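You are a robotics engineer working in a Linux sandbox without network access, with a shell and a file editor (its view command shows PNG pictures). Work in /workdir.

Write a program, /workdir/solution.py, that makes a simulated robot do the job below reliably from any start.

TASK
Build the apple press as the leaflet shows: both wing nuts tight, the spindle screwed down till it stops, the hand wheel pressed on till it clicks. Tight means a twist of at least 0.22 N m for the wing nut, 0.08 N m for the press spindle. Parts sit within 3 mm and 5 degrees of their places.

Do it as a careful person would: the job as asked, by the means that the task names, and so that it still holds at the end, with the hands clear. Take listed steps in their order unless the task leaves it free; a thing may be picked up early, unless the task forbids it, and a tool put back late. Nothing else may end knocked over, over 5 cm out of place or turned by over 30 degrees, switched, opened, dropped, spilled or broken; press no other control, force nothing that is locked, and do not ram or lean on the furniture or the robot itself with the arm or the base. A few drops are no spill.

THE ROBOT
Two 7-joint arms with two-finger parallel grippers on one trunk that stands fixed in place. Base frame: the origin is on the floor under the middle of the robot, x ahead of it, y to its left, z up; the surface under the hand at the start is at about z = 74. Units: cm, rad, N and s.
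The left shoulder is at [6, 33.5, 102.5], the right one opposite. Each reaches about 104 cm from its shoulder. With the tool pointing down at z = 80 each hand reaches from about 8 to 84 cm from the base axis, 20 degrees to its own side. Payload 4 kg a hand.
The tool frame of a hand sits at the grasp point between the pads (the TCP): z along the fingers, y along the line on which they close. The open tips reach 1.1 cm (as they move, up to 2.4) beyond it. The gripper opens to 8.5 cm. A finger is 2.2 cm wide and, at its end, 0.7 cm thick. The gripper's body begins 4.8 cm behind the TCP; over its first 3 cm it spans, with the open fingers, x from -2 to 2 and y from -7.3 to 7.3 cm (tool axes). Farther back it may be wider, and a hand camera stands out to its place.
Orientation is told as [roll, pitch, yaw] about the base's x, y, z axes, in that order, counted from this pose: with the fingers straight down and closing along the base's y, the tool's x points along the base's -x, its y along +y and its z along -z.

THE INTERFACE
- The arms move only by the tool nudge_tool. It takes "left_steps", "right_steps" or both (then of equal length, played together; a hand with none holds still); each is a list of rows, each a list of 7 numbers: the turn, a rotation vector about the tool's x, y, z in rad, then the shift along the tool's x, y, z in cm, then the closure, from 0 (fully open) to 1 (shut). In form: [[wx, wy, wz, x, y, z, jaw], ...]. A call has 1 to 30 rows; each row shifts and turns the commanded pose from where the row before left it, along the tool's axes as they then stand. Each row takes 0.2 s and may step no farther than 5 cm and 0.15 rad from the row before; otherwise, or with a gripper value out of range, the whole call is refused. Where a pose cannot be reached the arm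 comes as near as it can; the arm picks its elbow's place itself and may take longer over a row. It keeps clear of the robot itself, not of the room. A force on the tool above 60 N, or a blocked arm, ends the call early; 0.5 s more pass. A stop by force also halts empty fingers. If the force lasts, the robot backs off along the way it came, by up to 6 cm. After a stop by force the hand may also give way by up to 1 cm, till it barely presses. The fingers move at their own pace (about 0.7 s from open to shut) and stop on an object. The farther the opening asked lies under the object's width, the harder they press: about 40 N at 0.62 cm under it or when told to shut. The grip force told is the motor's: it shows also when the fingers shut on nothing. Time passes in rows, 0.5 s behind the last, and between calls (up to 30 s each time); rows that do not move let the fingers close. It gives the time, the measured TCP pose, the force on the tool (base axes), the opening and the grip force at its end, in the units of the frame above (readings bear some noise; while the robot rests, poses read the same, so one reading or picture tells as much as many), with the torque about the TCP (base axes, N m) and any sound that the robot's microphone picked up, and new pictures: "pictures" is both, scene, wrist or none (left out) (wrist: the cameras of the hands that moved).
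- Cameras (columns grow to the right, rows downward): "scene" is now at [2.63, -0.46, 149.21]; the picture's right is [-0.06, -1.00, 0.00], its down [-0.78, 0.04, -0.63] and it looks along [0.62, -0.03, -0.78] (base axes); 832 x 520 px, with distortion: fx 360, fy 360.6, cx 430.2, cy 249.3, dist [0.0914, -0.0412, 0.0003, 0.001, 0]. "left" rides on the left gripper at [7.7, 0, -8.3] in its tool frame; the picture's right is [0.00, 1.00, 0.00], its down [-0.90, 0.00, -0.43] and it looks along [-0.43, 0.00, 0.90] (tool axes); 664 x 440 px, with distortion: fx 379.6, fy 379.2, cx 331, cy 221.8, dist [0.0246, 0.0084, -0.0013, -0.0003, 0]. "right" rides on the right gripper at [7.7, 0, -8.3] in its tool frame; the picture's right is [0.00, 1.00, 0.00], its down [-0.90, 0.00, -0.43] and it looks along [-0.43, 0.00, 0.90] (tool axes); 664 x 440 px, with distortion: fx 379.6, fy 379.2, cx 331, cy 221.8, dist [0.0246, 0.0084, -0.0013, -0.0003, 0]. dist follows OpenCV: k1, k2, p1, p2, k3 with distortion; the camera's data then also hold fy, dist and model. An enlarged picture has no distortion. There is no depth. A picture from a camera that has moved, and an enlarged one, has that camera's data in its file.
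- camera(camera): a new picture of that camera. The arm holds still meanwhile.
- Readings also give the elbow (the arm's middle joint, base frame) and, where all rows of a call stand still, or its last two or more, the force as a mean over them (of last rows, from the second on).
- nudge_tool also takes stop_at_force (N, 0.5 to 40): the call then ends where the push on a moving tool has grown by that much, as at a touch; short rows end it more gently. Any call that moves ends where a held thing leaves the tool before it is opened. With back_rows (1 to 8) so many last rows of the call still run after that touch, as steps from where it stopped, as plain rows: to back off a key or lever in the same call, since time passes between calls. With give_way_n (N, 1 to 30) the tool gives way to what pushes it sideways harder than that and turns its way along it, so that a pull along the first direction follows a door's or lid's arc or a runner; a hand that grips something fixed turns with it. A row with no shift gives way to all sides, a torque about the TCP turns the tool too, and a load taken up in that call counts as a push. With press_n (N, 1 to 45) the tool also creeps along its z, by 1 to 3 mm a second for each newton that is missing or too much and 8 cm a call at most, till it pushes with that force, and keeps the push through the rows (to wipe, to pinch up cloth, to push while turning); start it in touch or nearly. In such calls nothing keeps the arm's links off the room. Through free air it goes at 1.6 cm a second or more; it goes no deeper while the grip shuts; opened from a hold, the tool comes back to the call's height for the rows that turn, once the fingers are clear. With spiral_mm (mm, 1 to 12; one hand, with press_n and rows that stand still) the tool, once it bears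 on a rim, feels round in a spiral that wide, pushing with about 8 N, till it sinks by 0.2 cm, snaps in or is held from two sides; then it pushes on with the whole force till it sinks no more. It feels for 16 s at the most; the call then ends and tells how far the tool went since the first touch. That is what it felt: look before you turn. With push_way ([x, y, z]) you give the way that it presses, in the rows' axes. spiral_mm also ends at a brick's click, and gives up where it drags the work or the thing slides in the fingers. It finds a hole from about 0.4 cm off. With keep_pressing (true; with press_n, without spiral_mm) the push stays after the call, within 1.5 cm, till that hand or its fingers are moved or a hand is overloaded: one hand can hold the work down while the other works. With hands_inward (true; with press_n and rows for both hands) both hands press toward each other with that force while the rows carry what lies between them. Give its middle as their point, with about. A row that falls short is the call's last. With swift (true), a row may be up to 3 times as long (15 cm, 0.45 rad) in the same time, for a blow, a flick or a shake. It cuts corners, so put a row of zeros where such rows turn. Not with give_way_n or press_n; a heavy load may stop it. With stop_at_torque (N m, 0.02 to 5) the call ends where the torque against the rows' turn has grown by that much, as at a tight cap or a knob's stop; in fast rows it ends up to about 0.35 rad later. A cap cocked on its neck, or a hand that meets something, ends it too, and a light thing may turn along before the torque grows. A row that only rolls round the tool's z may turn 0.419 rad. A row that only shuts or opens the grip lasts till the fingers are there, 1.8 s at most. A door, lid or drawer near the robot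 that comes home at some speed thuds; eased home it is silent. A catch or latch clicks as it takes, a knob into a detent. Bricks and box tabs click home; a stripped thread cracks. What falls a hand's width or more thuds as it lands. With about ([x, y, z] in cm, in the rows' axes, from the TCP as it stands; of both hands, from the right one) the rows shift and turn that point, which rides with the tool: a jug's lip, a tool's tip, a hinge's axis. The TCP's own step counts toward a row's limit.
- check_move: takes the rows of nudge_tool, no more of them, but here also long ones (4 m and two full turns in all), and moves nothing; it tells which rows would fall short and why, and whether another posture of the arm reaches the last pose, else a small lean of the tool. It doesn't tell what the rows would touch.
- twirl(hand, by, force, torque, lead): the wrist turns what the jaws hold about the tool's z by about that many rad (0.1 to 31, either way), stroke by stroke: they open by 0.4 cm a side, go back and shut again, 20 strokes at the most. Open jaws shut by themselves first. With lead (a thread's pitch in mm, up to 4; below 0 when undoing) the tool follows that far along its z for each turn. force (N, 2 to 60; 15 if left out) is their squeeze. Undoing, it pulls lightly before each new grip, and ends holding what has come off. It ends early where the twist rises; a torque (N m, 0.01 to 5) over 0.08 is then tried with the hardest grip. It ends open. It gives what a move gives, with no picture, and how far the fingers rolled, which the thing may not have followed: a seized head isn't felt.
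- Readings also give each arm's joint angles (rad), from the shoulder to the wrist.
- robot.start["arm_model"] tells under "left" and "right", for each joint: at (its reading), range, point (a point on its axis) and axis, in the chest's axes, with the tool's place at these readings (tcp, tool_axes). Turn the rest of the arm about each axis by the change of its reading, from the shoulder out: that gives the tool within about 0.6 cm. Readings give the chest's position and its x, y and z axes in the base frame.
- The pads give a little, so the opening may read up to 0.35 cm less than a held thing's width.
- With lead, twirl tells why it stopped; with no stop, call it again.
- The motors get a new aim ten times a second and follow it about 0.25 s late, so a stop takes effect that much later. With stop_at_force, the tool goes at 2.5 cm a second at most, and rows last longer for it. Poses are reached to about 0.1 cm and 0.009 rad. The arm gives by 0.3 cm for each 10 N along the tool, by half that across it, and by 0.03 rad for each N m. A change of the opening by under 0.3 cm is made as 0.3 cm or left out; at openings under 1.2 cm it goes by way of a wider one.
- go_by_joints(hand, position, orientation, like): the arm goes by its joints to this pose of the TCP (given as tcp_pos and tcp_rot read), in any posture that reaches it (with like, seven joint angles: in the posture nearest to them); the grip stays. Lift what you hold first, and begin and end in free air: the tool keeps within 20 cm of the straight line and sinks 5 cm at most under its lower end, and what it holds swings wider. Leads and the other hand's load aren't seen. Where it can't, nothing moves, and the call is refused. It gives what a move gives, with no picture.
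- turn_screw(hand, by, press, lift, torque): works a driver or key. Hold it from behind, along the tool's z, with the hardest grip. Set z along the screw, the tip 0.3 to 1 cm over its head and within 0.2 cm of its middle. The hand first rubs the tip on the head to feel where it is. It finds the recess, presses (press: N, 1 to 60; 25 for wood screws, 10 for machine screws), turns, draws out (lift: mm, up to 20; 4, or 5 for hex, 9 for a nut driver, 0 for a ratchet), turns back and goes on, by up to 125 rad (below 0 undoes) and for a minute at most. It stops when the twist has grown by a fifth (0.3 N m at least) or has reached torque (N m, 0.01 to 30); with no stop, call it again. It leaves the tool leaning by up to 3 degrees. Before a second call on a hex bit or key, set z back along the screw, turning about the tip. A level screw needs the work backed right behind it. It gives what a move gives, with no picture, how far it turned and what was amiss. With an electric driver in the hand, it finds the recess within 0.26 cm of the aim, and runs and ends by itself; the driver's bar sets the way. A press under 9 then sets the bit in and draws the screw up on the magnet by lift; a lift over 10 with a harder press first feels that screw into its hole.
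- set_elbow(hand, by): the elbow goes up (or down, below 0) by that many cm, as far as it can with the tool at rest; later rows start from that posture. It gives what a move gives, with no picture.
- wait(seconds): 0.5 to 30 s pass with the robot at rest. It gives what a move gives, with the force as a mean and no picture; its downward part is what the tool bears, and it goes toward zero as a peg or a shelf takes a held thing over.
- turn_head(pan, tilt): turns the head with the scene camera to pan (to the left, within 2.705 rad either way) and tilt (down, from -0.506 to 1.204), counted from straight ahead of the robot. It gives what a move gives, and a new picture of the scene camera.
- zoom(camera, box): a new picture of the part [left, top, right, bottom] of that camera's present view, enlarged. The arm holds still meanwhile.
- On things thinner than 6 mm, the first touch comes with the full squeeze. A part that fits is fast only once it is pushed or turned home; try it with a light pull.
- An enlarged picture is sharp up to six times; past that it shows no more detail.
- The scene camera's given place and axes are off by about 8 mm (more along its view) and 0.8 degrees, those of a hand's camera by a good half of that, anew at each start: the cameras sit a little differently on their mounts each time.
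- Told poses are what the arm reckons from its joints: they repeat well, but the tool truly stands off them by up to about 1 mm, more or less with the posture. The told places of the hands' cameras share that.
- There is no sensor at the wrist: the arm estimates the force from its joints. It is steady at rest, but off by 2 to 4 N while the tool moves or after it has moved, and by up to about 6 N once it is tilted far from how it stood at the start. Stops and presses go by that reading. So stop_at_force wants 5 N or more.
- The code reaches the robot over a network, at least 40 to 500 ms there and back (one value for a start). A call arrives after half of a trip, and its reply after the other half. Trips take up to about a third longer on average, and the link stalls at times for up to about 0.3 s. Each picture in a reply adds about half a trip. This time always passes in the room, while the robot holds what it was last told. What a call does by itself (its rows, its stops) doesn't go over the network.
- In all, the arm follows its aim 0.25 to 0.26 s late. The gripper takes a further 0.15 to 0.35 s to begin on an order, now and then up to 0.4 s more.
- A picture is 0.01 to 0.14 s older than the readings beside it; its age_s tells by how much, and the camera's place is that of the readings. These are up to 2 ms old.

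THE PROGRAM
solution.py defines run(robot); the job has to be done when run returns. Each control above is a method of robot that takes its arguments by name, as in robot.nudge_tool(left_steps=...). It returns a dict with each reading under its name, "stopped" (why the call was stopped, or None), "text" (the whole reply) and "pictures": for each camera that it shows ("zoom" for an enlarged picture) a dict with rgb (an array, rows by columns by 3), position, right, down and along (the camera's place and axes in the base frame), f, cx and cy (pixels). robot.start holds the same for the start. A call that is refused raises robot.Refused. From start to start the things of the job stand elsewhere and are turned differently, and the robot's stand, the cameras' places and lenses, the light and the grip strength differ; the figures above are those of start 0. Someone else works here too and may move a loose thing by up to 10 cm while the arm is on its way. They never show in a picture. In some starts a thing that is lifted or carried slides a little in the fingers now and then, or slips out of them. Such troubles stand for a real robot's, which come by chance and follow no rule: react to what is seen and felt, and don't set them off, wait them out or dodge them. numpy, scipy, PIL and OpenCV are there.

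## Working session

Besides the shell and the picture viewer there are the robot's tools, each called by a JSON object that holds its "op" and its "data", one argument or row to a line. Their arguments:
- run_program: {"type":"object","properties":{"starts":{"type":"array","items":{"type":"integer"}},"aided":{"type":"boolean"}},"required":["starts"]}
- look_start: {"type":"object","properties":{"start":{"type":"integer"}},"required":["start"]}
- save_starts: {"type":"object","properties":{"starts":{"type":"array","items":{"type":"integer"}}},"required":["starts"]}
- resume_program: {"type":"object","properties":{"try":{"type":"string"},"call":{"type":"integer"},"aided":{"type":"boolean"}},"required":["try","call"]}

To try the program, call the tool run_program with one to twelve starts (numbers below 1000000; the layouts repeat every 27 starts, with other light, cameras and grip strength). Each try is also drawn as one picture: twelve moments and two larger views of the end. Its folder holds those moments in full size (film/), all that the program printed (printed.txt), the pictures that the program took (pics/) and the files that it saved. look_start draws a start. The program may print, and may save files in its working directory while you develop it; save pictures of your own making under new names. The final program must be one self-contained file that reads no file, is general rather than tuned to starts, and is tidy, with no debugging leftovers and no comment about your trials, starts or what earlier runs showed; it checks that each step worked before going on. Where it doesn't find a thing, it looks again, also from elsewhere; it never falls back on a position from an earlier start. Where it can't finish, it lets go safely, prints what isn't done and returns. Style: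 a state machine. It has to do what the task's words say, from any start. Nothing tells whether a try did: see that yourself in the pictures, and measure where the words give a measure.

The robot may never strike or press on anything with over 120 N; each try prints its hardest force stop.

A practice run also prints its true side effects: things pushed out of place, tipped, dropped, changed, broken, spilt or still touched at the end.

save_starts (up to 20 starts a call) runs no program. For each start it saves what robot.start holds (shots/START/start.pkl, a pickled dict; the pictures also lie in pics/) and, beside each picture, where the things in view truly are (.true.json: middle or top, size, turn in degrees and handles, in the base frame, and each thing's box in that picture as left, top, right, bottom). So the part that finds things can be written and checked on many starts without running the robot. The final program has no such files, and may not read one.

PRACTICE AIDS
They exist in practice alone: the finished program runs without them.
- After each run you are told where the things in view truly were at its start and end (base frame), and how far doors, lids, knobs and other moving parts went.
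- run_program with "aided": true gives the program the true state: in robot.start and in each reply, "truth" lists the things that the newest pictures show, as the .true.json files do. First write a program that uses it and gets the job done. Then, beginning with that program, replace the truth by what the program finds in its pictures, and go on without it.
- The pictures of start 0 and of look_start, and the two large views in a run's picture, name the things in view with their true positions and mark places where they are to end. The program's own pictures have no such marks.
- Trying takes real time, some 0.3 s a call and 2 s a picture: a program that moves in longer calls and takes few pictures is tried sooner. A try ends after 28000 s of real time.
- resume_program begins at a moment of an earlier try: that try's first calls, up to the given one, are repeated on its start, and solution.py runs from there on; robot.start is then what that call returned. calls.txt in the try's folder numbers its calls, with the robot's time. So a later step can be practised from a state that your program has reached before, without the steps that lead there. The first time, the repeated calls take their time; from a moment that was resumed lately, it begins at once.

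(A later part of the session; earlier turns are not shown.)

{"op": "run_program", "data": {
  "starts": [100,101,102,103,104,105]
}}

```text
start 100: the program ran to its end; ended at 1796 s after 922 calls; force stops 0; side effects: none; picture: runs/023_start100/film.png
truly, at the start (base frame, cm): steel juice cup middle [55.7, -48.5, 75.8], turned 126.0 degrees; juice pan middle [65.4, -24.9, 75.3], turned -82.0 degrees; basket stave middle [57.2, 39.2, 79.1], turned -112.0 degrees; basket stave middle [55.7, 35.5, 79.1], turned -112.0 degrees; basket stave middle [54.2, 31.8, 79.1], turned -112.0 degrees; basket stave middle [52.7, 28.1, 79.1], turned -112.0 degrees; basket stave middle [51.2, 24.4, 79.1], turned -112.0 degrees; basket stave middle [61.9, 37.4, 79.1], turned -112.0 degrees; basket stave middle [60.4, 33.6, 79.1], turned -112.0 degrees; basket stave middle [58.8, 29.9, 79.1], turned -112.0 degrees; basket stave middle [57.3, 26.2, 79.1], turned -112.0 degrees; basket stave middle [55.8, 22.5, 79.1], turned -112.0 degrees; basket hoop middle [75.9, 26.1, 74.9], turned -70.0 degrees; pressing plate middle [84.4, 41.2, 78.3], turned 78.0 degrees; cross beam middle [50.7, -28.1, 75.0], turned -94.0 degrees; wing nut middle [47.0, -5.6, 74.7], turned 153.0 degrees
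truly, at the end (base frame, cm): steel juice cup middle [55.9, 0.1, 77.0], turned -130.0 degrees; juice pan middle [66.1, 0.0, 80.9], turned -90.0 degrees; basket stave middle [63.2, -3.0, 84.5], turned 126.0 degrees; basket stave middle [63.2, 3.1, 84.5], turned -126.0 degrees; basket stave middle [62.3, 0.1, 84.5], turned 90.0 degrees; basket stave middle [71.7, -3.0, 84.5], turned -127.0 degrees; basket stave middle [69.0, -4.9, 84.5], turned -162.0 degrees; basket stave middle [69.1, 4.9, 84.5], turned 162.0 degrees; basket stave middle [71.7, 3.0, 84.5], turned 125.0 degrees; basket stave middle [65.8, -4.9, 84.5], turned 162.0 degrees; basket stave middle [65.9, 5.0, 84.5], turned -162.0 degrees; basket stave middle [72.7, 0.0, 84.5], turned -90.0 degrees; basket hoop middle [67.6, 0.1, 88.5], turned -98.0 degrees; pressing plate middle [67.6, 0.1, 85.9], turned 18.0 degrees; cross beam middle [67.6, 0.1, 93.4], turned -90.0 degrees; wing nut middle [67.5, -10.1, 95.5], turned 27.0 degrees
The apple press is built.

start 101: the program ran to its end; ended at 1844 s after 1050 calls; force stops 0; side effects: none; picture: runs/023_start101/film.png
truly, at the start (base frame, cm): steel juice cup middle [59.9, -40.9, 75.8], turned 64.0 degrees; juice pan middle [72.2, -24.7, 75.3], turned -73.0 degrees; basket stave middle [57.1, 33.7, 79.1], turned -88.0 degrees; basket stave middle [57.2, 29.7, 79.1], turned -88.0 degrees; basket stave middle [57.4, 25.7, 79.1], turned -88.0 degrees; basket stave middle [57.5, 21.7, 79.1], turned -88.0 degrees; basket stave middle [57.6, 17.7, 79.1], turned -88.0 degrees; basket stave middle [62.1, 33.9, 79.1], turned -88.0 degrees; basket stave middle [62.2, 29.9, 79.1], turned -88.0 degrees; basket stave middle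 [62.4, 25.9, 79.1], turned -88.0 degrees; basket stave middle [62.5, 21.9, 79.1], turned -88.0 degrees; basket stave middle [62.6, 17.9, 79.1], turned -88.0 degrees; basket hoop middle [77.4, 28.6, 74.9], turned -81.0 degrees; pressing plate middle [64.5, 48.3, 78.3], turned 104.0 degrees; cross beam middle [50.8, -31.6, 75.0], turned 86.0 degrees; wing nut middle [54.9, -48.0, 74.7], turned -124.0 degrees
truly, at the end (base frame, cm): steel juice cup middle [60.8, -0.1, 77.0], turned 155.0 degrees; juice pan middle [71.0, 0.3, 80.9], turned -89.0 degrees; basket stave middle [68.3, -2.9, 84.5], turned -53.0 degrees; basket stave middle [70.7, 5.2, 84.5], turned 19.0 degrees; basket stave middle [76.7, -2.6, 84.5], turned -125.0 degrees; basket stave middle [74.2, -4.6, 84.5], turned -161.0 degrees; basket stave middle [77.6, 0.4, 84.5], turned -89.0 degrees; basket stave middle [67.3, 0.1, 84.5], turned -89.0 degrees; basket stave middle [68.2, 3.2, 84.5], turned 55.0 degrees; basket stave middle [70.9, -4.7, 84.5], turned -17.0 degrees; basket stave middle [76.6, 3.5, 84.5], turned -53.0 degrees; basket stave middle [74.0, 5.3, 84.5], turned -17.0 degrees; basket hoop middle [72.5, 0.4, 88.5], turned 160.0 degrees; pressing plate middle [72.5, 0.3, 85.9], turned 89.0 degrees; cross beam middle [72.5, 0.3, 93.4], turned 91.0 degrees; wing nut middle [72.2, 10.3, 95.5], turned 70.0 degrees
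The apple press is built.

start 102: the program ran to its end; ended at 1580 s after 911 calls; force stops 0; side effects: none; picture: runs/023_start102/film.png
truly, at the start (base frame, cm): steel juice cup middle [57.7, -44.3, 75.8], turned 140.0 degrees; juice pan middle [74.2, -18.9, 75.3], turned -89.0 degrees; basket stave middle [53.0, 41.9, 79.1], turned -88.0 degrees; basket stave middle [53.2, 37.9, 79.1], turned -88.0 degrees; basket stave middle [53.4, 33.9, 79.1], turned -88.0 degrees; basket stave middle [53.5, 29.9, 79.1], turned -88.0 degrees; basket stave middle [53.7, 25.9, 79.1], turned -88.0 degrees; basket stave middle [58.0, 42.1, 79.1], turned -88.0 degrees; basket stave middle [58.2, 38.1, 79.1], turned -88.0 degrees; basket stave middle [58.4, 34.1, 79.1], turned -88.0 degrees; basket stave middle [58.5, 30.1, 79.1], turned -88.0 degrees; basket stave middle [58.7, 26.1, 79.1], turned -88.0 degrees; basket hoop middle [72.0, 26.4, 74.9], turned 97.0 degrees; pressing plate middle [72.2, 46.5, 78.3], turned 80.0 degrees; cross beam middle [48.2, -23.1, 75.0], turned -87.0 degrees; wing nut middle [48.4, -0.6, 74.7], turned -67.0 degrees
truly, at the end (base frame, cm): steel juice cup middle [55.8, 5.2, 77.0], turned -108.0 degrees; juice pan middle [66.2, 5.0, 80.9], turned -90.0 degrees; basket stave middle [66.0, 0.0, 84.5], turned 162.0 degrees; basket stave middle [63.4, 8.0, 84.5], turned -126.0 degrees; basket stave middle [71.8, 1.9, 84.5], turned 55.0 degrees; basket stave middle [69.2, 9.9, 84.5], turned -18.0 degrees; basket stave middle [69.2, 0.0, 84.5], turned 18.0 degrees; basket stave middle [71.8, 8.0, 84.5], turned 126.0 degrees; basket stave middle [63.4, 1.9, 84.5], turned 126.0 degrees; basket stave middle [62.4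, 4.9, 84.5], turned 90.0 degrees; basket stave middle [66.0, 9.9, 84.5], turned 18.0 degrees; basket stave middle [72.8, 5.0, 84.5], turned -90.0 degrees; basket hoop middle [67.7, 4.9, 88.5], turned 66.0 degrees; pressing plate middle [67.7, 4.8, 85.9], turned 80.0 degrees; cross beam middle [67.6, 5.0, 93.4], turned -90.0 degrees; wing nut middle [67.5, -5.1, 95.5], turned 38.0 degrees
The apple press is built.

start 103: the program ran to its end; ended at 1774 s after 881 calls; force stops 0; side effects: none; picture: runs/023_start103/film.png
truly, at the start (base frame, cm): steel juice cup middle [74.7, -42.5, 75.8], turned -7.0 degrees; juice pan middle [67.4, -23.7, 75.3], turned -102.0 degrees; basket stave middle [49.8, 34.4, 79.1], turned -82.0 degrees; basket stave middle [50.4, 30.4, 79.1], turned -82.0 degrees; basket stave middle [51.0, 26.5, 79.1], turned -82.0 degrees; basket stave middle [51.5, 22.5, 79.1], turned -82.0 degrees; basket stave middle [52.1, 18.6, 79.1], turned -82.0 degrees; basket stave middle [54.8, 35.1, 79.1], turned -82.0 degrees; basket stave middle [55.3, 31.1, 79.1], turned -82.0 degrees; basket stave middle [55.9, 27.2, 79.1], turned -82.0 degrees; basket stave middle [56.5, 23.2, 79.1], turned -82.0 degrees; basket stave middle [57.0, 19.3, 79.1], turned -82.0 degrees; basket hoop middle [72.7, 25.7, 74.9], turned 138.0 degrees; pressing plate middle [59.8, 49.8, 78.3], turned 155.0 degrees; cross beam middle [50.6, -35.5, 75.0], turned -84.0 degrees; wing nut middle [47.9, -3.5, 74.7], turned -108.0 degrees
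truly, at the end (base frame, cm): steel juice cup middle [55.9, 0.0, 77.0], turned 7.0 degrees; juice pan middle [66.0, 0.1, 80.9], turned -90.0 degrees; basket stave middle [63.2, 3.1, 84.5], turned 54.0 degrees; basket stave middle [63.2, -3.0, 84.5], turned -54.0 degrees; basket stave middle [71.6, -3.0, 84.5], turned -126.0 degrees; basket stave middle [69.0, 5.0, 84.5], turned -18.0 degrees; basket stave middle [69.0, -4.9, 84.5], turned -161.0 degrees; basket stave middle [62.2, 0.0, 84.5], turned -90.0 degrees; basket stave middle [65.8, 5.0, 84.5], turned 18.0 degrees; basket stave middle [65.8, -4.9, 84.5], turned -18.0 degrees; basket stave middle [71.6, 3.2, 84.5], turned -54.0 degrees; basket stave middle [72.6, 0.1, 84.5], turned -89.0 degrees; basket hoop middle [67.5, 0.1, 88.5], turned 108.0 degrees; pressing plate middle [67.6, 0.0, 85.9], turned 170.0 degrees; cross beam middle [67.5, 0.0, 93.4], turned -90.0 degrees; wing nut middle [67.5, 10.1, 95.5], turned 65.0 degrees
The apple press is built.

start 104: the program ran to its end; ended at 1744 s after 997 calls; force stops 0; side effects: none; picture: runs/023_start104/film.png
truly, at the start (base frame, cm): steel juice cup middle [61.6, -42.0, 75.8], turned -138.0 degrees; juice pan middle [70.4, -14.4, 75.3], turned -87.0 degrees; basket stave middle [59.5, 42.8, 79.1], turned -94.0 degrees; basket stave middle [59.2, 38.8, 79.1], turned -94.0 degrees; basket stave middle [59.0, 34.8, 79.1], turned -94.0 degrees; basket stave middle [58.7, 30.8, 79.1], turned -94.0 degrees; basket stave middle [58.4, 26.8, 79.1], turned -94.0 degrees; basket stave middle [64.5, 42.4, 79.1], turned -94.0 degrees; basket stave middle [64.2, 38.4, 79.1], turned -94.0 degrees; basket stave middle [63.9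, 34.4, 79.1], turned -94.0 degrees; basket stave middle [63.7, 30.4, 79.1], turned -94.0 degrees; basket stave middle [63.4, 26.5, 79.1], turned -94.0 degrees; basket hoop middle [77.4, 32.3, 74.9], turned 74.0 degrees; pressing plate middle [55.9, 56.7, 78.3], turned 11.0 degrees; cross beam middle [48.3, -20.5, 75.0], turned -92.0 degrees; wing nut middle [50.0, 30.7, 74.7], turned -1.0 degrees
truly, at the end (base frame, cm): steel juice cup middle [55.8, 10.1, 77.0], turned -60.0 degrees; juice pan middle [66.2, 10.0, 80.9], turned -90.0 degrees; basket stave middle [69.2, 5.1, 84.5], turned -162.0 degrees; basket stave middle [71.8, 6.9, 84.5], turned -126.0 degrees; basket stave middle [66.0, 5.1, 84.5], turned 162.0 degrees; basket stave middle [63.5, 13.1, 84.5], turned 54.0 degrees; basket stave middle [62.4, 10.0, 84.5], turned -90.0 degrees; basket stave middle [72.8, 10.0, 84.5], turned 90.0 degrees; basket stave middle [69.3, 14.9, 84.5], turned 162.0 degrees; basket stave middle [71.9, 13.0, 84.5], turned 125.0 degrees; basket stave middle [66.1, 15.0, 84.5], turned 18.0 degrees; basket stave middle [63.4, 7.0, 84.5], turned -54.0 degrees; basket hoop middle [67.6, 10.0, 88.5], turned 75.0 degrees; pressing plate middle [67.7, 9.9, 85.9], turned -140.0 degrees; cross beam middle [67.5, 10.0, 93.4], turned -90.0 degrees; wing nut middle [67.5, -0.1, 95.5], turned 4.0 degrees
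The apple press is built.

start 105: the program ran to its end; ended at 1780 s after 931 calls; force stops 0; side effects: none; picture: runs/023_start105/film.png
truly, at the start (base frame, cm): steel juice cup middle [80.5, -38.4, 75.8], turned 98.0 degrees; juice pan middle [69.2, -14.0, 75.3], turned -94.0 degrees; basket stave middle [54.3, 47.7, 79.1], turned -97.0 degrees; basket stave middle [53.8, 43.7, 79.1], turned -97.0 degrees; basket stave middle [53.4, 39.8, 79.1], turned -97.0 degrees; basket stave middle [52.9, 35.8, 79.1], turned -97.0 degrees; basket stave middle [52.4, 31.8, 79.1], turned -97.0 degrees; basket stave middle [59.3, 47.1, 79.1], turned -97.0 degrees; basket stave middle [58.8, 43.1, 79.1], turned -97.0 degrees; basket stave middle [58.3, 39.1, 79.1], turned -97.0 degrees; basket stave middle [57.8, 35.2, 79.1], turned -97.0 degrees; basket stave middle [57.3, 31.2, 79.1], turned -97.0 degrees; basket hoop middle [72.3, 33.8, 74.9], turned -136.0 degrees; pressing plate middle [68.4, 52.8, 78.3], turned 102.0 degrees; cross beam middle [49.0, -21.2, 75.0], turned -91.0 degrees; wing nut middle [55.0, -22.1, 74.7], turned 138.0 degrees
truly, at the end (base frame, cm): steel juice cup middle [55.9, 10.1, 77.0], turned 82.0 degrees; juice pan middle [66.1, 10.1, 80.9], turned -90.0 degrees; basket stave middle [71.7, 7.1, 84.5], turned -126.0 degrees; basket stave middle [71.7, 13.2, 84.5], turned 126.0 degrees; basket stave middle [63.3, 7.1, 84.5], turned 126.0 degrees; basket stave middle [63.3, 13.2, 84.5], turned -126.0 degrees; basket stave middle [62.3, 10.1, 84.5], turned 90.0 degrees; basket stave middle [72.7, 10.2, 84.5], turned 90.0 degrees; basket stave middle [69.1, 5.2, 84.5], turned -162.0 degrees; basket stave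 middle [69.1, 15.1, 84.5], turned 162.0 degrees; basket stave middle [65.9, 5.2, 84.5], turned 162.0 degrees; basket stave middle [65.9, 15.1, 84.5], turned -162.0 degrees; basket hoop middle [67.6, 10.2, 88.5], turned -135.0 degrees; pressing plate middle [67.7, 10.2, 85.9], turned -49.0 degrees; cross beam middle [67.5, 10.1, 93.4], turned -90.0 degrees; wing nut middle [67.5, 20.1, 95.5], turned 66.0 degrees
The apple press is built.
```

```bash
cd /workdir
cp solution.py tmp/solution_023.py; for s in 100 101 102 103 104 105; do echo "== $s"; grep -c . runs/023_start$s/log.txt; grep "TROUBLE\|hunt\|>> s" runs/023_start$s/log.txt | cut -c1-160; cat runs/023_start$s/printed.txt | tail -3; done; cat tmp/t5.py tmp/t6.py | head -40
```

```text
== 100
487
[16 32] >> survey
The apple press is built.
== 101
558
[16 30] >> survey
[665 1264] !! TROUBLE in turn_nut : the fingers did not get round the nut
The apple press is built.
== 102
473
[16 28] >> survey
[77 136] !! TROUBLE in inspect : the pan does not sit right
The apple press is built.
== 103
460
[16 33] >> survey
The apple press is built.
== 104
525
[15 29] >> survey
The apple press is built.
== 105
500
[16 31] >> survey
The apple press is built.
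import sys; sys.path.insert(0,'/workdir/dev')
from rv import *
for name in sys.argv[1:]:
  R=Run(name); print('#',name)
  ns=[int(os.path.basename(f)[:4]) for f in R.snaps if 'turn_spindle' in f]; allns=sorted({int(os.path.basename(f)[:4]) for f in R.snaps})
  for n0 in ns:
    n1=[n for n in allns if n>n0][0]; out=[]; j=R.job(n0,'turn_spindle'); sp=j.thing.pose[:3,3]; stopped=False
    for n in range(n0+5,n1+1):
        nm,k,r=R.call(n)
        if nm!='nudge_tool': continue
        s='left' if 'left_steps' in k else 'right'; rows=np.array(k[s+'_steps']); F=np.array(r[s+'_contact_force']); T=np.array(r[s+'_torque']); P=np.array(r[s+'_tcp_pos'])
        tz=T[2]+np.cross((P-sp)/100,F)[2]
        if 'stop_at_torque' in k: out.append('[%s %.2f F%.0f,%.0f,%.0f]'%(r['stopped'][:14] if r['stopped'] else '',tz,*F)); stopped=bool(r['stopped'])
        elif np.abs(rows[:,:6]).max()<1e-6: out.append('%s%.2f'%('o' if rows[0,6]<0.6 else '',tz))
    if stopped or n0 in ns[:2]: print(n0,' '.join(out))
import sys; sys.path.insert(0,'/workdir/dev')
from rv import *
for name in sys.argv[1:]:
  R=Run(name); print('#',name)
  ns=[int(os.path.basename(f)[:4]) for f in R.snaps if 'press_wheel' in f]; allns=sorted({int(os.path.basename(f)[:4]) for f in R.snaps})
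  for n0 in ns[:2]:
    n1=[n for n in allns if n>n0][0]; j=R.job(n0,'press_wheel'); w=j.thing.pose[:3,3]; out=['wheel %.2f'%(w[2]-74)]
    for n in range(n0+1,n1+1):
        nm,k,r=R.call(n)
        if nm!='nudge_tool' or not ('stop_at_force' in k or 'press_n' in k): continue
        s='left' if 'left_steps' in k else 'right'; h=R.hand(n,s); t=apply(h.pose,Z*tip(0))
        out.append('[%s tip %s F %s %s]'%(k.get('press_n',''),(t-w*(1,1,0)-74*Z).round(2),h.force.round(),'snap' if 'snap' in r['text'] else 'S' if r['stopped'] else ''))
    print(n0,' '.join(out))
```

View /workdir/runs/023_start101/film.png

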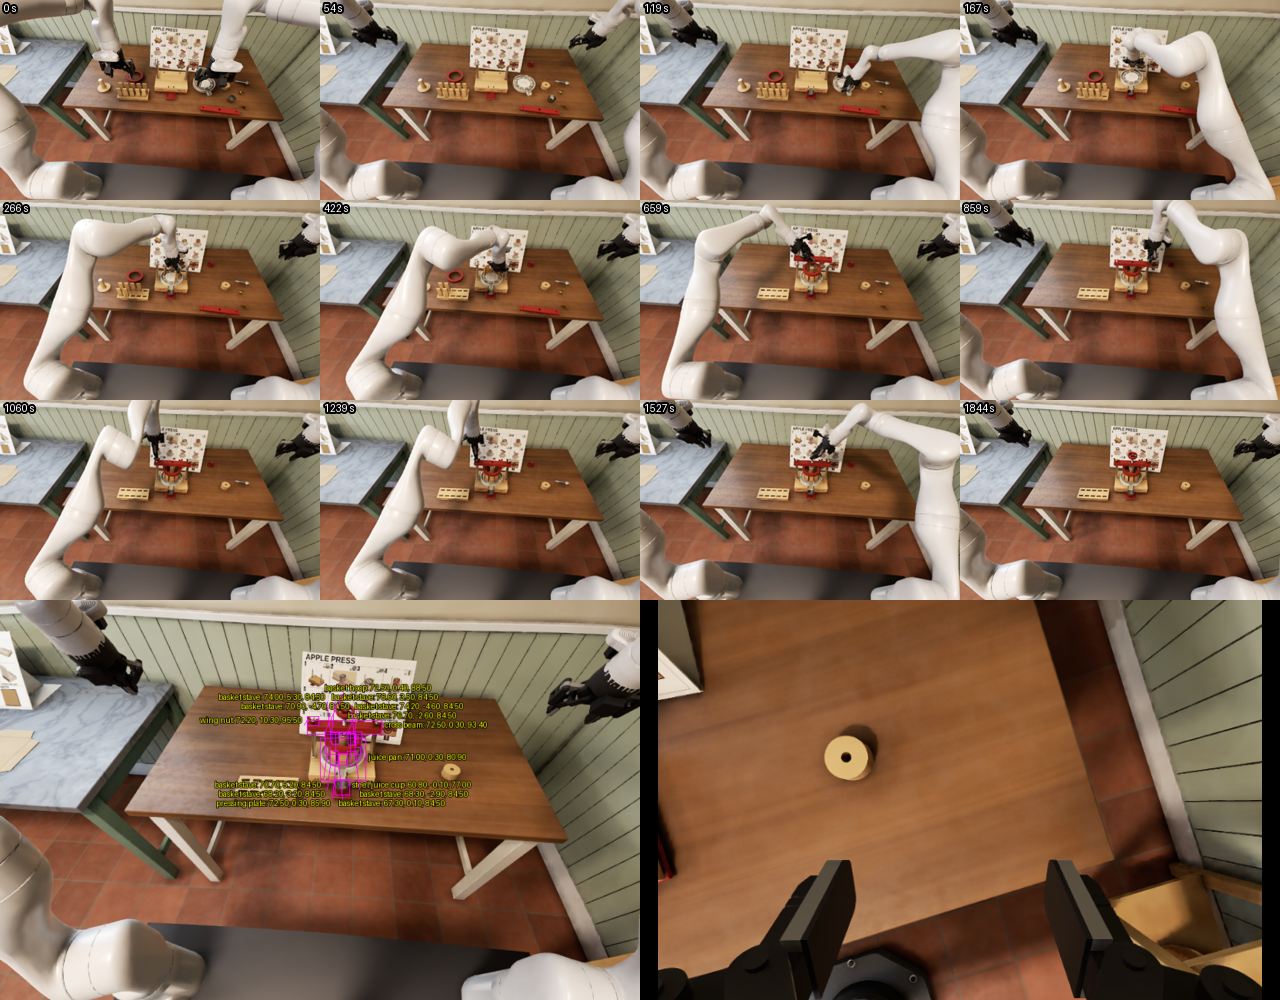

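```bash
cd /workdir && R="023_start100 023_start101 023_start102 023_start103 023_start104 023_start105"; python3 tmp/t6.py $R | cut -c1-330; python3 tmp/t5.py $R | awk '/^#/{if(p)print p; print; p=""; next}{pp=p; p=$0}END{print p}' | cut -c1-200; cat dev/brief.py | head -50
```

```text
# 023_start100
915 wheel 24.68 [ tip [ 0.68 -0.31 26.19] F [-1. -0. -1.] S] [15 tip [ 0.68 -0.33 26.17] F [-3.  1. 15.] ] [25 tip [ 0.67 -0.35 26.07] F [-5.  2. 24.] snap]
# 023_start101
1043 wheel 24.61 [ tip [ 0.61 -0.26 26.3 ] F [1. 2. 2.] S] [15 tip [ 0.65 -0.26 26.27] F [-1.  3. 15.] ] [25 tip [ 0.64 -0.23 26.17] F [-4.  4. 25.] snap]
# 023_start102
903 wheel 24.75 [ tip [ 0.59 -0.29 26.14] F [-1. -1.  2.] S] [15 tip [ 0.62 -0.3  26.13] F [-3. -0. 15.] ] [25 tip [ 0.63 -0.3  26.11] F [-5.  0. 26.] ] [35 tip [ 0.59 -0.3  26.01] F [-7.  2. 35.] snap]
# 023_start103
874 wheel 24.68 [ tip [ 0.51 -0.35 26.19] F [-2. -1.  0.] S] [15 tip [ 0.51 -0.35 26.17] F [-3. -1. 15.] ] [25 tip [ 0.48 -0.35 26.05] F [-4.  0. 24.] snap]
# 023_start104
990 wheel 24.65 [ tip [ 0.62 -0.26 26.12] F [2. 0. 2.] S] [15 tip [ 0.67 -0.29 26.1 ] F [ 1.  0. 14.] ] [25 tip [ 0.64 -0.29 25.98] F [-2.  2. 25.] snap]
# 023_start105
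924 wheel 24.62 [ tip [ 0.57 -0.21 26.16] F [-1. -0.  1.] S] [15 tip [ 0.58 -0.22 26.13] F [-3.  0. 15.] ] [25 tip [ 0.54 -0.19 26.05] F [-4.  1. 24.] snap]
# 023_start100
877 0.03 [stopped in row 0.18 F2,-2,-2] 0.26 0.28 0.10 0.61 0.82 o0.05
# 023_start101
1001 0.17 [stopped in row -0.11 F-1,-0,0] -0.10 -0.10 0.18 0.58 o0.20
# 023_start102
865 -0.06 [stopped in row -0.13 F1,-0,-0] -0.15 -0.14 -0.07 0.09 0.56 o0.06
# 023_start103
838 -0.09 [stopped in row -0.03 F-0,-0,1] -0.06 -0.04 0.35 0.63 o-0.01
# 023_start104
947 0.03 [stopped in row -0.20 F2,-1,-0] -0.21 -0.20 0.03 0.54 o-0.20
# 023_start105
885 0.12 [stopped in row 0.12 F-2,-2,0] 0.06 0.05 0.30 0.15 0.58 0.65 o0.06
import sys,glob,re
# one line per move; python3 dev/brief.py NNN[_startS] [from call] [to call]
lo,hi=[int(a) for a in sys.argv[2:4]]+[0,10**6][len(sys.argv[2:4]):]
for d in sorted(glob.glob('/workdir/runs/%s*'%sys.argv[1])):
    print('#',d.split('/')[-1]); line=''; best={}
    for l in open(d+'/log.txt'):
        l=re.sub(' +',' ',l.strip()).replace('[ ','[').replace(' ]',']'); l=re.sub(r'(\d\.\d\d)\d',r'\1',l); n=l.split(']')[0][1:].split(' ')[0]; t=l.split('] ',1)[-1]
        if n.isdigit() and not lo<=int(n)<=hi: continue
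        if t.startswith('== PLAN'): print(line); w=t.split(); line='%s %s%s %s'%(n,w[3][:3],'*' if 'STAGE' in t else '',[x for x in w if x in('left','right')][0][0].upper())+'/'.join(t.split('lean ')[1].split()[:2]); fast=0
        elif t.startswith('match'):
            w=t.split()
            if not globals().get('fast'): line+=' %s%s'%(w[1][0],w[3][1:])
        elif t.startswith('reach'): fast=1; line+=' {'+' '.join(t.split()[1:4])+'}'
        elif t.startswith('turn'): line+=' %.2f'%float(t.split(']')[0].split()[-1])
        elif t.startswith('twist') or t.startswith('<nudge_tool> hardest press'): pass
        elif t.startswith('truth'): line+=' T'+t[t.index('['):t.index(']')+1]+'t'+t.split('tilt ')[1].split()[0]
        elif t.startswith('insert d'): line+=' i%.2f'%float(t.split(']')[0].split()[-1])
        elif t.startswith('swing'): line+=' ~'+t.split()[3]
        elif t.startswith(('find','grasp','insert','survey','cpu','choose','END','>> recover')) or 'FORCE' in t and 'heard' not in t: pass
        elif 'torque' in t: line+=' tq'
        else: line+=' |'+n+' '+t.replace('; the commanded pose is now the measured one','')[:130]
    print(line)
```

```bash
cd /workdir && python3 dev/brief.py 023_start101 | cut -c1-700 | tail -32
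```

```text
# 023_start101
 ~1.01 ~0.73 |16 >> survey ~0.47
35 cup R0/0 c.91 c.89 c.87 b.69 i0.02 c.87
54 pan R15/15 p.94 p.91 p.84 b.69 i-0.02 p.85
73 sta R32/32 s.98 s.88 s.99 p.92 i0.78 s.98
92 sta R12/12 s.92 s.94 s.83 p.79 i0.04 s.78
110 sta L12/12 s.94 s.95 s.88 p.91 i0.04 s.78
129 sta* L18/18 s.72 s.99 s.76 p.89 i-0.01 s.62
148 sta R52/52 s.95 s.93 s.85 p.62 i0.85 s.50
168 sta* L0/0 ~0.81 s.94 s.86 s.86 r.77 i-0.00 s.63
187 sta R45/46 s.91 s.95 s.94 p.97 i0.74 s.93
206 sta L22/22 ~0.46 s.93 s.99 s.73 p.71 i0.01 s.95
227 sta L15/15 s.96 s.98 s.86 p.89 i0.02 s.90
245 sta L15/15 s.93 s.95 s.85 p.84 i0.08 s.90
263 sta L8/8 s.93 s.94 s.94 p.85 i-0.03 s.93
281 sta L15/15 s.93 s.97 s.92 p.73 i0.03 s.80
300 hoo L34/34 h.98 h.98 h.90 p.77 i0.05 h.80
321 pla L28/28 p.89 p.84 p.85 h.80 i-0.06 p.61
343 bea L46/46 b.99 b.99 b.91 b.79 i-0.14 b.92
363 nut R24/66 n.86 n.95 n.92 b.84 i-0.01 n.78 ~0.49 {right lean 8} 21.10 21.06 21.04 20.91 20.86 20.91 20.72 20.78 20.62 20.54 20.50 20.47 tq |524 <nudge_tool> stopped in row 2 (right hand): the held thing left the tool F [-1.3 -2. 0.4] T [0.31 -0.21 -0.05] 20.45
525 nut R20/70 n.84 n.86 n.90 b.81 i0.05 n.90 ~0.70 {left lean 9} 21.23 21.14 20.84 20.74 20.71 20.65 20.83 20.73 20.45 20.37 20.29 20.26 |665 !! TROUBLE in turn_nut : the fingers did not get round the nut {left lean 8} tq |677 <nudge_tool> stopped in row 2 (left hand): the held thing left the tool F [2.3 0. -0.8] T [0.03 0.13 -0.15] |688 <nudge_tool> stopped in row 3 (left hand): the held thing left the tool F [1.3 1. 0.2] T [0.03 0.26 -0.04] 20.52
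688 spi R19/68 ~0.66 s.63 s.60 s.72 b.27 i0.19 s.82 s.78 {right lean 40} 17.56 tq 17.52 17.48 tq 17.46 17.41 17.37 tq 17.32 tq 17.27 17.23 17.18 17.12 17.09 17.03 tq 16.98 16.95 16.92 16.88 16.84 16.80 tq 16.75 16.72 16.68 16.63 tq 16.61
1016 whe R46/46 w.62 w.97 w.87 s.41 i-0.03 w.65 |1048 <nudge_tool> heard: snap F [-4. 4. 25.2] T [-0.07 0.18 -0.23] |1049 press_wheel 0 at [-0.02 0.12 24.60] cpu 0 |1049 >> finish
```

```bash
cd /workdir && cat > tmp/t24.py <<'E'
"""nut end strokes: twists (Tz/squeeze); heights"""
import sys,glob,re
for d in sorted(glob.glob('/workdir/runs/%s*'%sys.argv[1])):
    tw=[];H=[];last=''
    for l in open(d+'/log.txt'):
        w=l.split()
        if len(w)<3: continue
        if w[2]=='twist': tw.append('%.2f/%.0f'%(float(w[3]),float(l.split('sq')[1].split()[0])))
        elif w[2]=='turn_nut':
            H.append(float(l.split(']')[1].split()[-1]))
            if len(tw)>1: last+=' #%d['%len(H)+' '.join(tw)+']'
            tw=[]
        elif (w[2]=='==' or 'finish' in l) and H:
            print(d.split('start')[1],'n',len(H),'h',' '.join('%.2f'%h for h in H[-4:]),last); H=[]; last=''; tw=[]
        elif w[2]=='==': tw=[]
E
python3 tmp/t24.py 023; for s in 100 102 103 104 105; do python3 dev/brief.py 023_start$s | grep -v "sta [LR]\|^#\|nut\b" | cut -c1-130 | grep -v "spi [LR]\|whe [LR]"| tr '\n' ';'; echo; done
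```

```text
100 n 14 h 20.55 20.45 20.46 20.32  #13[0.06/0 0.22/5 0.04/0 0.04/0 0.04/0 0.02/0 0.11/0 0.07/0 0.07/1 0.16/0 0.30/4] #14[0.21/0 0.61/17 0.74/20 0.77/20]
100 n 13 h 20.41 20.49 20.45 20.28  #13[0.11/0 0.07/0 0.20/0 0.04/3 0.12/0 0.15/0 0.15/0 0.13/2 0.73/18]
101 n 13 h 20.55 20.50 20.47 20.45  #13[0.13/0 0.37/17 0.29/17 0.54/17 0.62/18 0.65/18 0.63/20 0.77/21]
101 n 13 h 20.38 20.29 20.27 20.52  #13[-0.17/0 -0.10/3 -0.15/1 -0.14/1 -0.09/2 0.08/5 0.40/19]
102 n 13 h 20.53 20.43 20.38 20.33  #13[0.16/0 0.70/18 0.70/18 0.71/18 0.83/18]
102 n 13 h 20.69 20.59 20.52 20.51  #13[-0.05/0 -0.08/2 -0.04/0 -0.16/0 -0.10/0 0.47/18 0.30/18 0.56/18]
103 n 13 h 20.37 20.30 20.23 20.22  #13[0.08/0 0.21/10 0.35/12 0.04/0 0.07/0 0.06/0 0.01/1 0.00/2 0.17/4 0.50/17 0.74/20]
103 n 13 h 20.48 20.48 20.37 20.38  #13[-0.07/0 -0.06/1 -0.06/0 -0.11/0 -0.12/0 0.45/17 0.48/18 0.47/18 0.61/18]
104 n 14 h 20.58 20.57 20.51 20.44  #13[-0.10/0 -0.03/6 0.08/9 0.24/10 0.27/11 -0.04/0 -0.06/0 -0.12/1 -0.10/0 -0.11/2 -0.08/0] #14[-0.11/0 0.47/18]
104 n 13 h 20.61 20.52 20.50 20.45  #13[-0.13/0 -0.14/0 -0.06/0 -0.08/0 -0.08/0 -0.05/0 0.08/2 0.29/5 0.51/18]
105 n 15 h 20.36 20.33 20.30 20.59  #13[0.09/0 0.22/7 0.29/11 0.25/12 0.03/1 0.05/3 0.05/2 0.12/1 0.14/2 0.20/2 0.13/1] #14[-0.01/0 0.50/13 0.10/0 0.02/0 0.10/0 0.08/2 0.20/2 0.21/6 0.29/17 0.24/18 0.38/20] #15[0.12/0 0.50/16 0.67/20 0.90/23]
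105 n 13 h 20.60 20.61 20.56 20.54  #13[-0.02/0 0.15/1 0.15/3 0.07/0 -0.17/0 -0.11/0 -0.01/0 0.09/3 0.40/7 0.58/19]
 ~0.64 ~0.50 |16 >> survey ~0.42;35 cup R0/0 c.92 c.95 c.88 b.63 i-0.09 c.87;54 pan R15/15 p.90 p.84 p.83 b.77 i0.04 p.88;267 hoo L8/8 h.98 h.98 h.80 p.73 i0.00 h.82;287 pla L28/28 p.92 p.91 p.87 h.78 i-0.03 p.52;308 bea L34/34 b.00 b.00 b.84 b.72 i-0.08 b.90;
 ~0.33 ~0.72 |16 >> survey;34 cup R0/0 c.95 c.98 c.91 b.77 i-0.05 c.92;53 pan R0/0 p.96 p.89 p.85 b.55 i0.69 p.89 |77 !! TROUBLE in inspect : the pan does not sit right;78 pan L6/0 p.96 p.92 p.88 b.55 i-0.08 p.92;155 sta* L0/0 s.95 s.88 s.92 p.78 i0.02 s.93;307 hoo L8/8 h.96 h.97 h.84 p.66 i-0.03 h.96;328 pla L15/15 p.81 p.81 p.92 h.85 i-0.16 p.58;350 bea L28/28 b.00 b.96 b.93 b.68 i-0.08 b.90;
 ~0.90 ~0.73 |16 >> survey;34 cup R8/8 c.87 c.89 c.91 b.61 i-0.06 c.87;53 pan R0/0 p.92 p.87 p.52 b.54 i-0.00 p.86;267 hoo L8/8 h.95 h.93 h.88 p.66 i0.02 h.85;287 pla L15/15 p.88 p.81 p.85 h.76 i-0.10 p.61;309 bea L34/34 b.98 b.94 b.88 b.78 i-0.07 b.84;
 ~2.53 ~0.72 |15 >> survey ~0.42;34 cup R8/8 c.93 c.92 c.89 b.59 i-0.05 c.97;53 pan R15/15 p.94 p.93 p.91 b.77 i-0.02 p.91;267 hoo L0/0 h.97 h.96 h.80 p.82 i0.05 h.80;287 pla L15/15 p.81 p.80 p.88 h.88 i-0.10 p.59;308 bea L28/28 b.00 b.98 b.85 b.73 i-0.08 b.84;655 spi* R15/15 ~0.56 s.58 s.73 s.80 i-0.21 s.57;
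 ~3.18 ~0.80 |16 >> survey ~0.43;35 cup R15/15 c.96 c.88 c.88 b.57 i-0.01 c.97;54 pan R15/15 p.95 p.90 p.85 b.72 i0.08 p.90;267 hoo L0/0 h.98 h.99 h.91 p.79 i-0.03 h.77;288 pla L15/15 p.83 p.76 p.85 h.82 i-0.14 p.59;309 bea L28/28 b.00 b.00 b.86 b.71 i-0.09 b.87;
```

```bash
cd /workdir && cat > tmp/t25.py <<'E'
"""in-hand deviations at align (3rd match after a PLAN)"""
import sys,glob,re,numpy as np
rows=[]
for d in sorted(sum([glob.glob('/workdir/runs/%s*'%a) for a in sys.argv[1:]],[])):
    k=0
    for l in open(d+'/log.txt'):
        if '== PLAN' in l: k=0; name=l.split()[5]
        elif ' match ' in l:
            k+=1
            if k==3 and l.split()[3]==name:
                a=re.findall(r'\[([^\]]*)\]',l); dd=np.array(a[1].split(),float); r=np.array(a[2].split(),float); s=float(l.split('sup')[1].split()[0])
                rows.append((name,d.split('/')[-1],a[0].split()[0],s,dd,r))
for name in dict.fromkeys(r[0] for r in rows):
    R=[r for r in rows if r[0]==name]; D=np.array([np.r_[r[4],r[5]] for r in R]); print(name,len(R),'rms',np.sqrt((D**2).mean(0)).round(2))
    for r in R:
        if np.abs(r[4]).max()>0.33 or np.abs(r[5]).max()>3 or r[3]<0.5: print('    ',*r[1:4],r[4].round(2),r[5])
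E
python3 tmp/t25.py 021 023
```

```text
nut 26 rms [0.09 0.09 0.08 0.35 0.49 0.82]
     021_start11 400 0.01 [-0.2   0.28 -0.  ] [0.  0.  3.8]
cup 14 rms [0.12 0.03 0.18 0.14 0.4  0.03]
     021_start2 50 0.03 [-0.39 -0.03  0.  ] [-0. -0. -0.]
     023_start104 46 0.89 [0.04 0.05 0.64] [ 0.2 -1.   0. ]
pan 15 rms [0.3  0.5  0.25 0.39 1.01 4.1 ]
     021_start0 87 0.88 [0.41 0.58 0.06] [0.2 0.8 5.5]
     021_start11 64 0.83 [0.28 0.5  0.4 ] [-0.9 -0.9  4.6]
     021_start13 69 0.05 [-0.08  0.62 -0.03] [0. 0. 1.]
     021_start13 81 0.85 [0.39 0.36 0.14] [-0.1 -0.4  4. ]
     021_start3 86 0.75 [0.43 0.65 0.16] [-0.5 -0.4  5. ]
     021_start6 66 0.86 [ 0.33 -0.67  0.08] [-0.2  0.3 -5.5]
     021_start8 65 0.9 [0.36 0.6  0.12] [-0.   0.2  5.3]
     021_start9 83 0.87 [0.3  0.59 0.14] [-0.3 -0.3  4.7]
     023_start100 66 0.83 [0.45 0.48 0.27] [-0.1 -0.7  4.5]
     023_start101 66 0.84 [0.19 0.46 0.04] [-0.3 -0.   3.5]
     023_start103 66 0.52 [-0.1  -0.06 -0.72] [-0.3  3.1 -1.8]
     023_start104 66 0.91 [0.26 0.64 0.06] [-0.1 -0.4  5.1]
     023_start105 67 0.85 [0.26 0.38 0.11] [-0.2 -0.1  3.9]
stave 130 rms [0.13 0.13 0.13 0.66 0.74 0.38]
     021_start0 126 0.69 [0.44 0.21 0.24] [ 1.1 -2.3  0.2]
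     021_start0 146 0.84 [ 0.37 -0.08  0.2 ] [-0.5 -2.7 -0.1]
     021_start0 252 0.06 [-0.31  0.61  0.01] [ 0.  -0.   0.6]
     021_start11 137 0.97 [-0.1  -0.02 -0.34] [-0.1  0.6 -0. ]
     021_start13 121 0.86 [ 0.22  0.13 -0.34] [ 0.6 -1.4 -0.1]
     021_start13 232 0.24 [-0.15 -0.25  0.02] [-0.   0.   4.1]
     021_start3 124 0.9 [ 0.02 -0.42 -0.16] [-1.9 -0.7  0. ]
     021_start3 144 0.76 [ 0.44 -0.12  0.21] [-0.5 -2.8  0.2]
     021_start3 163 0.79 [-0.05 -0.27 -0.33] [-2.  -0.5 -0. ]
     021_start3 293 0.6 [-0.36  0.03  0.06] [-0.3  1.5 -0.2]
     021_start8 180 0.83 [ 0.37 -0.17 -0.06] [-1.1 -2.3  0.1]
     021_start9 125 0.55 [0.15 0.52 0.07] [ 3.  -1.1 -0. ]
     023_start101 103 0.83 [0.35 0.01 0.1 ] [-0.1 -1.5  0.2]
hoop 12 rms [0.28 0.31 0.12 0.49 0.72 2.87]
     021_start0 345 0.88 [-0.03 -0.44  0.02] [-0.1 -0.7 -4.1]
     021_start3 314 0.84 [-0.07 -0.56 -0.03] [ 0.2 -0.2 -5.3]
     021_start6 285 0.78 [-0.04 -0.52 -0.33] [-0.3  1.9 -4.9]
     021_start8 280 0.02 [-0.89  0.27 -0.01] [0. 0. 0.]
     023_start103 280 0.88 [ 0.15 -0.3  -0.07] [ 0.6 -0.3 -3.2]
plate 11 rms [0.08 0.08 0.16 0.37 0.42 0.  ]
     021_start0 365 0.82 [ 0.02 -0.12 -0.4 ] [-0.7 -0.7  0. ]
beam 12 rms [0.1  0.1  0.25 0.75 0.08 0.14]
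     021_start0 387 0.86 [ 0.13  0.12 -0.5 ] [ 1.5  0.1 -0.1]
     023_start102 362 0.93 [ 0.12  0.06 -0.57] [-1.3  0.  -0. ]
spindle 13 rms [0.08 0.09 0.13 0.57 0.49 0.22]
wheel 11 rms [0.1  0.06 0.15 0.27 0.94 0.03]
     023_start102 896 0.9 [ 0.06  0.01 -0.38] [-0.  -0.3 -0. ]
```

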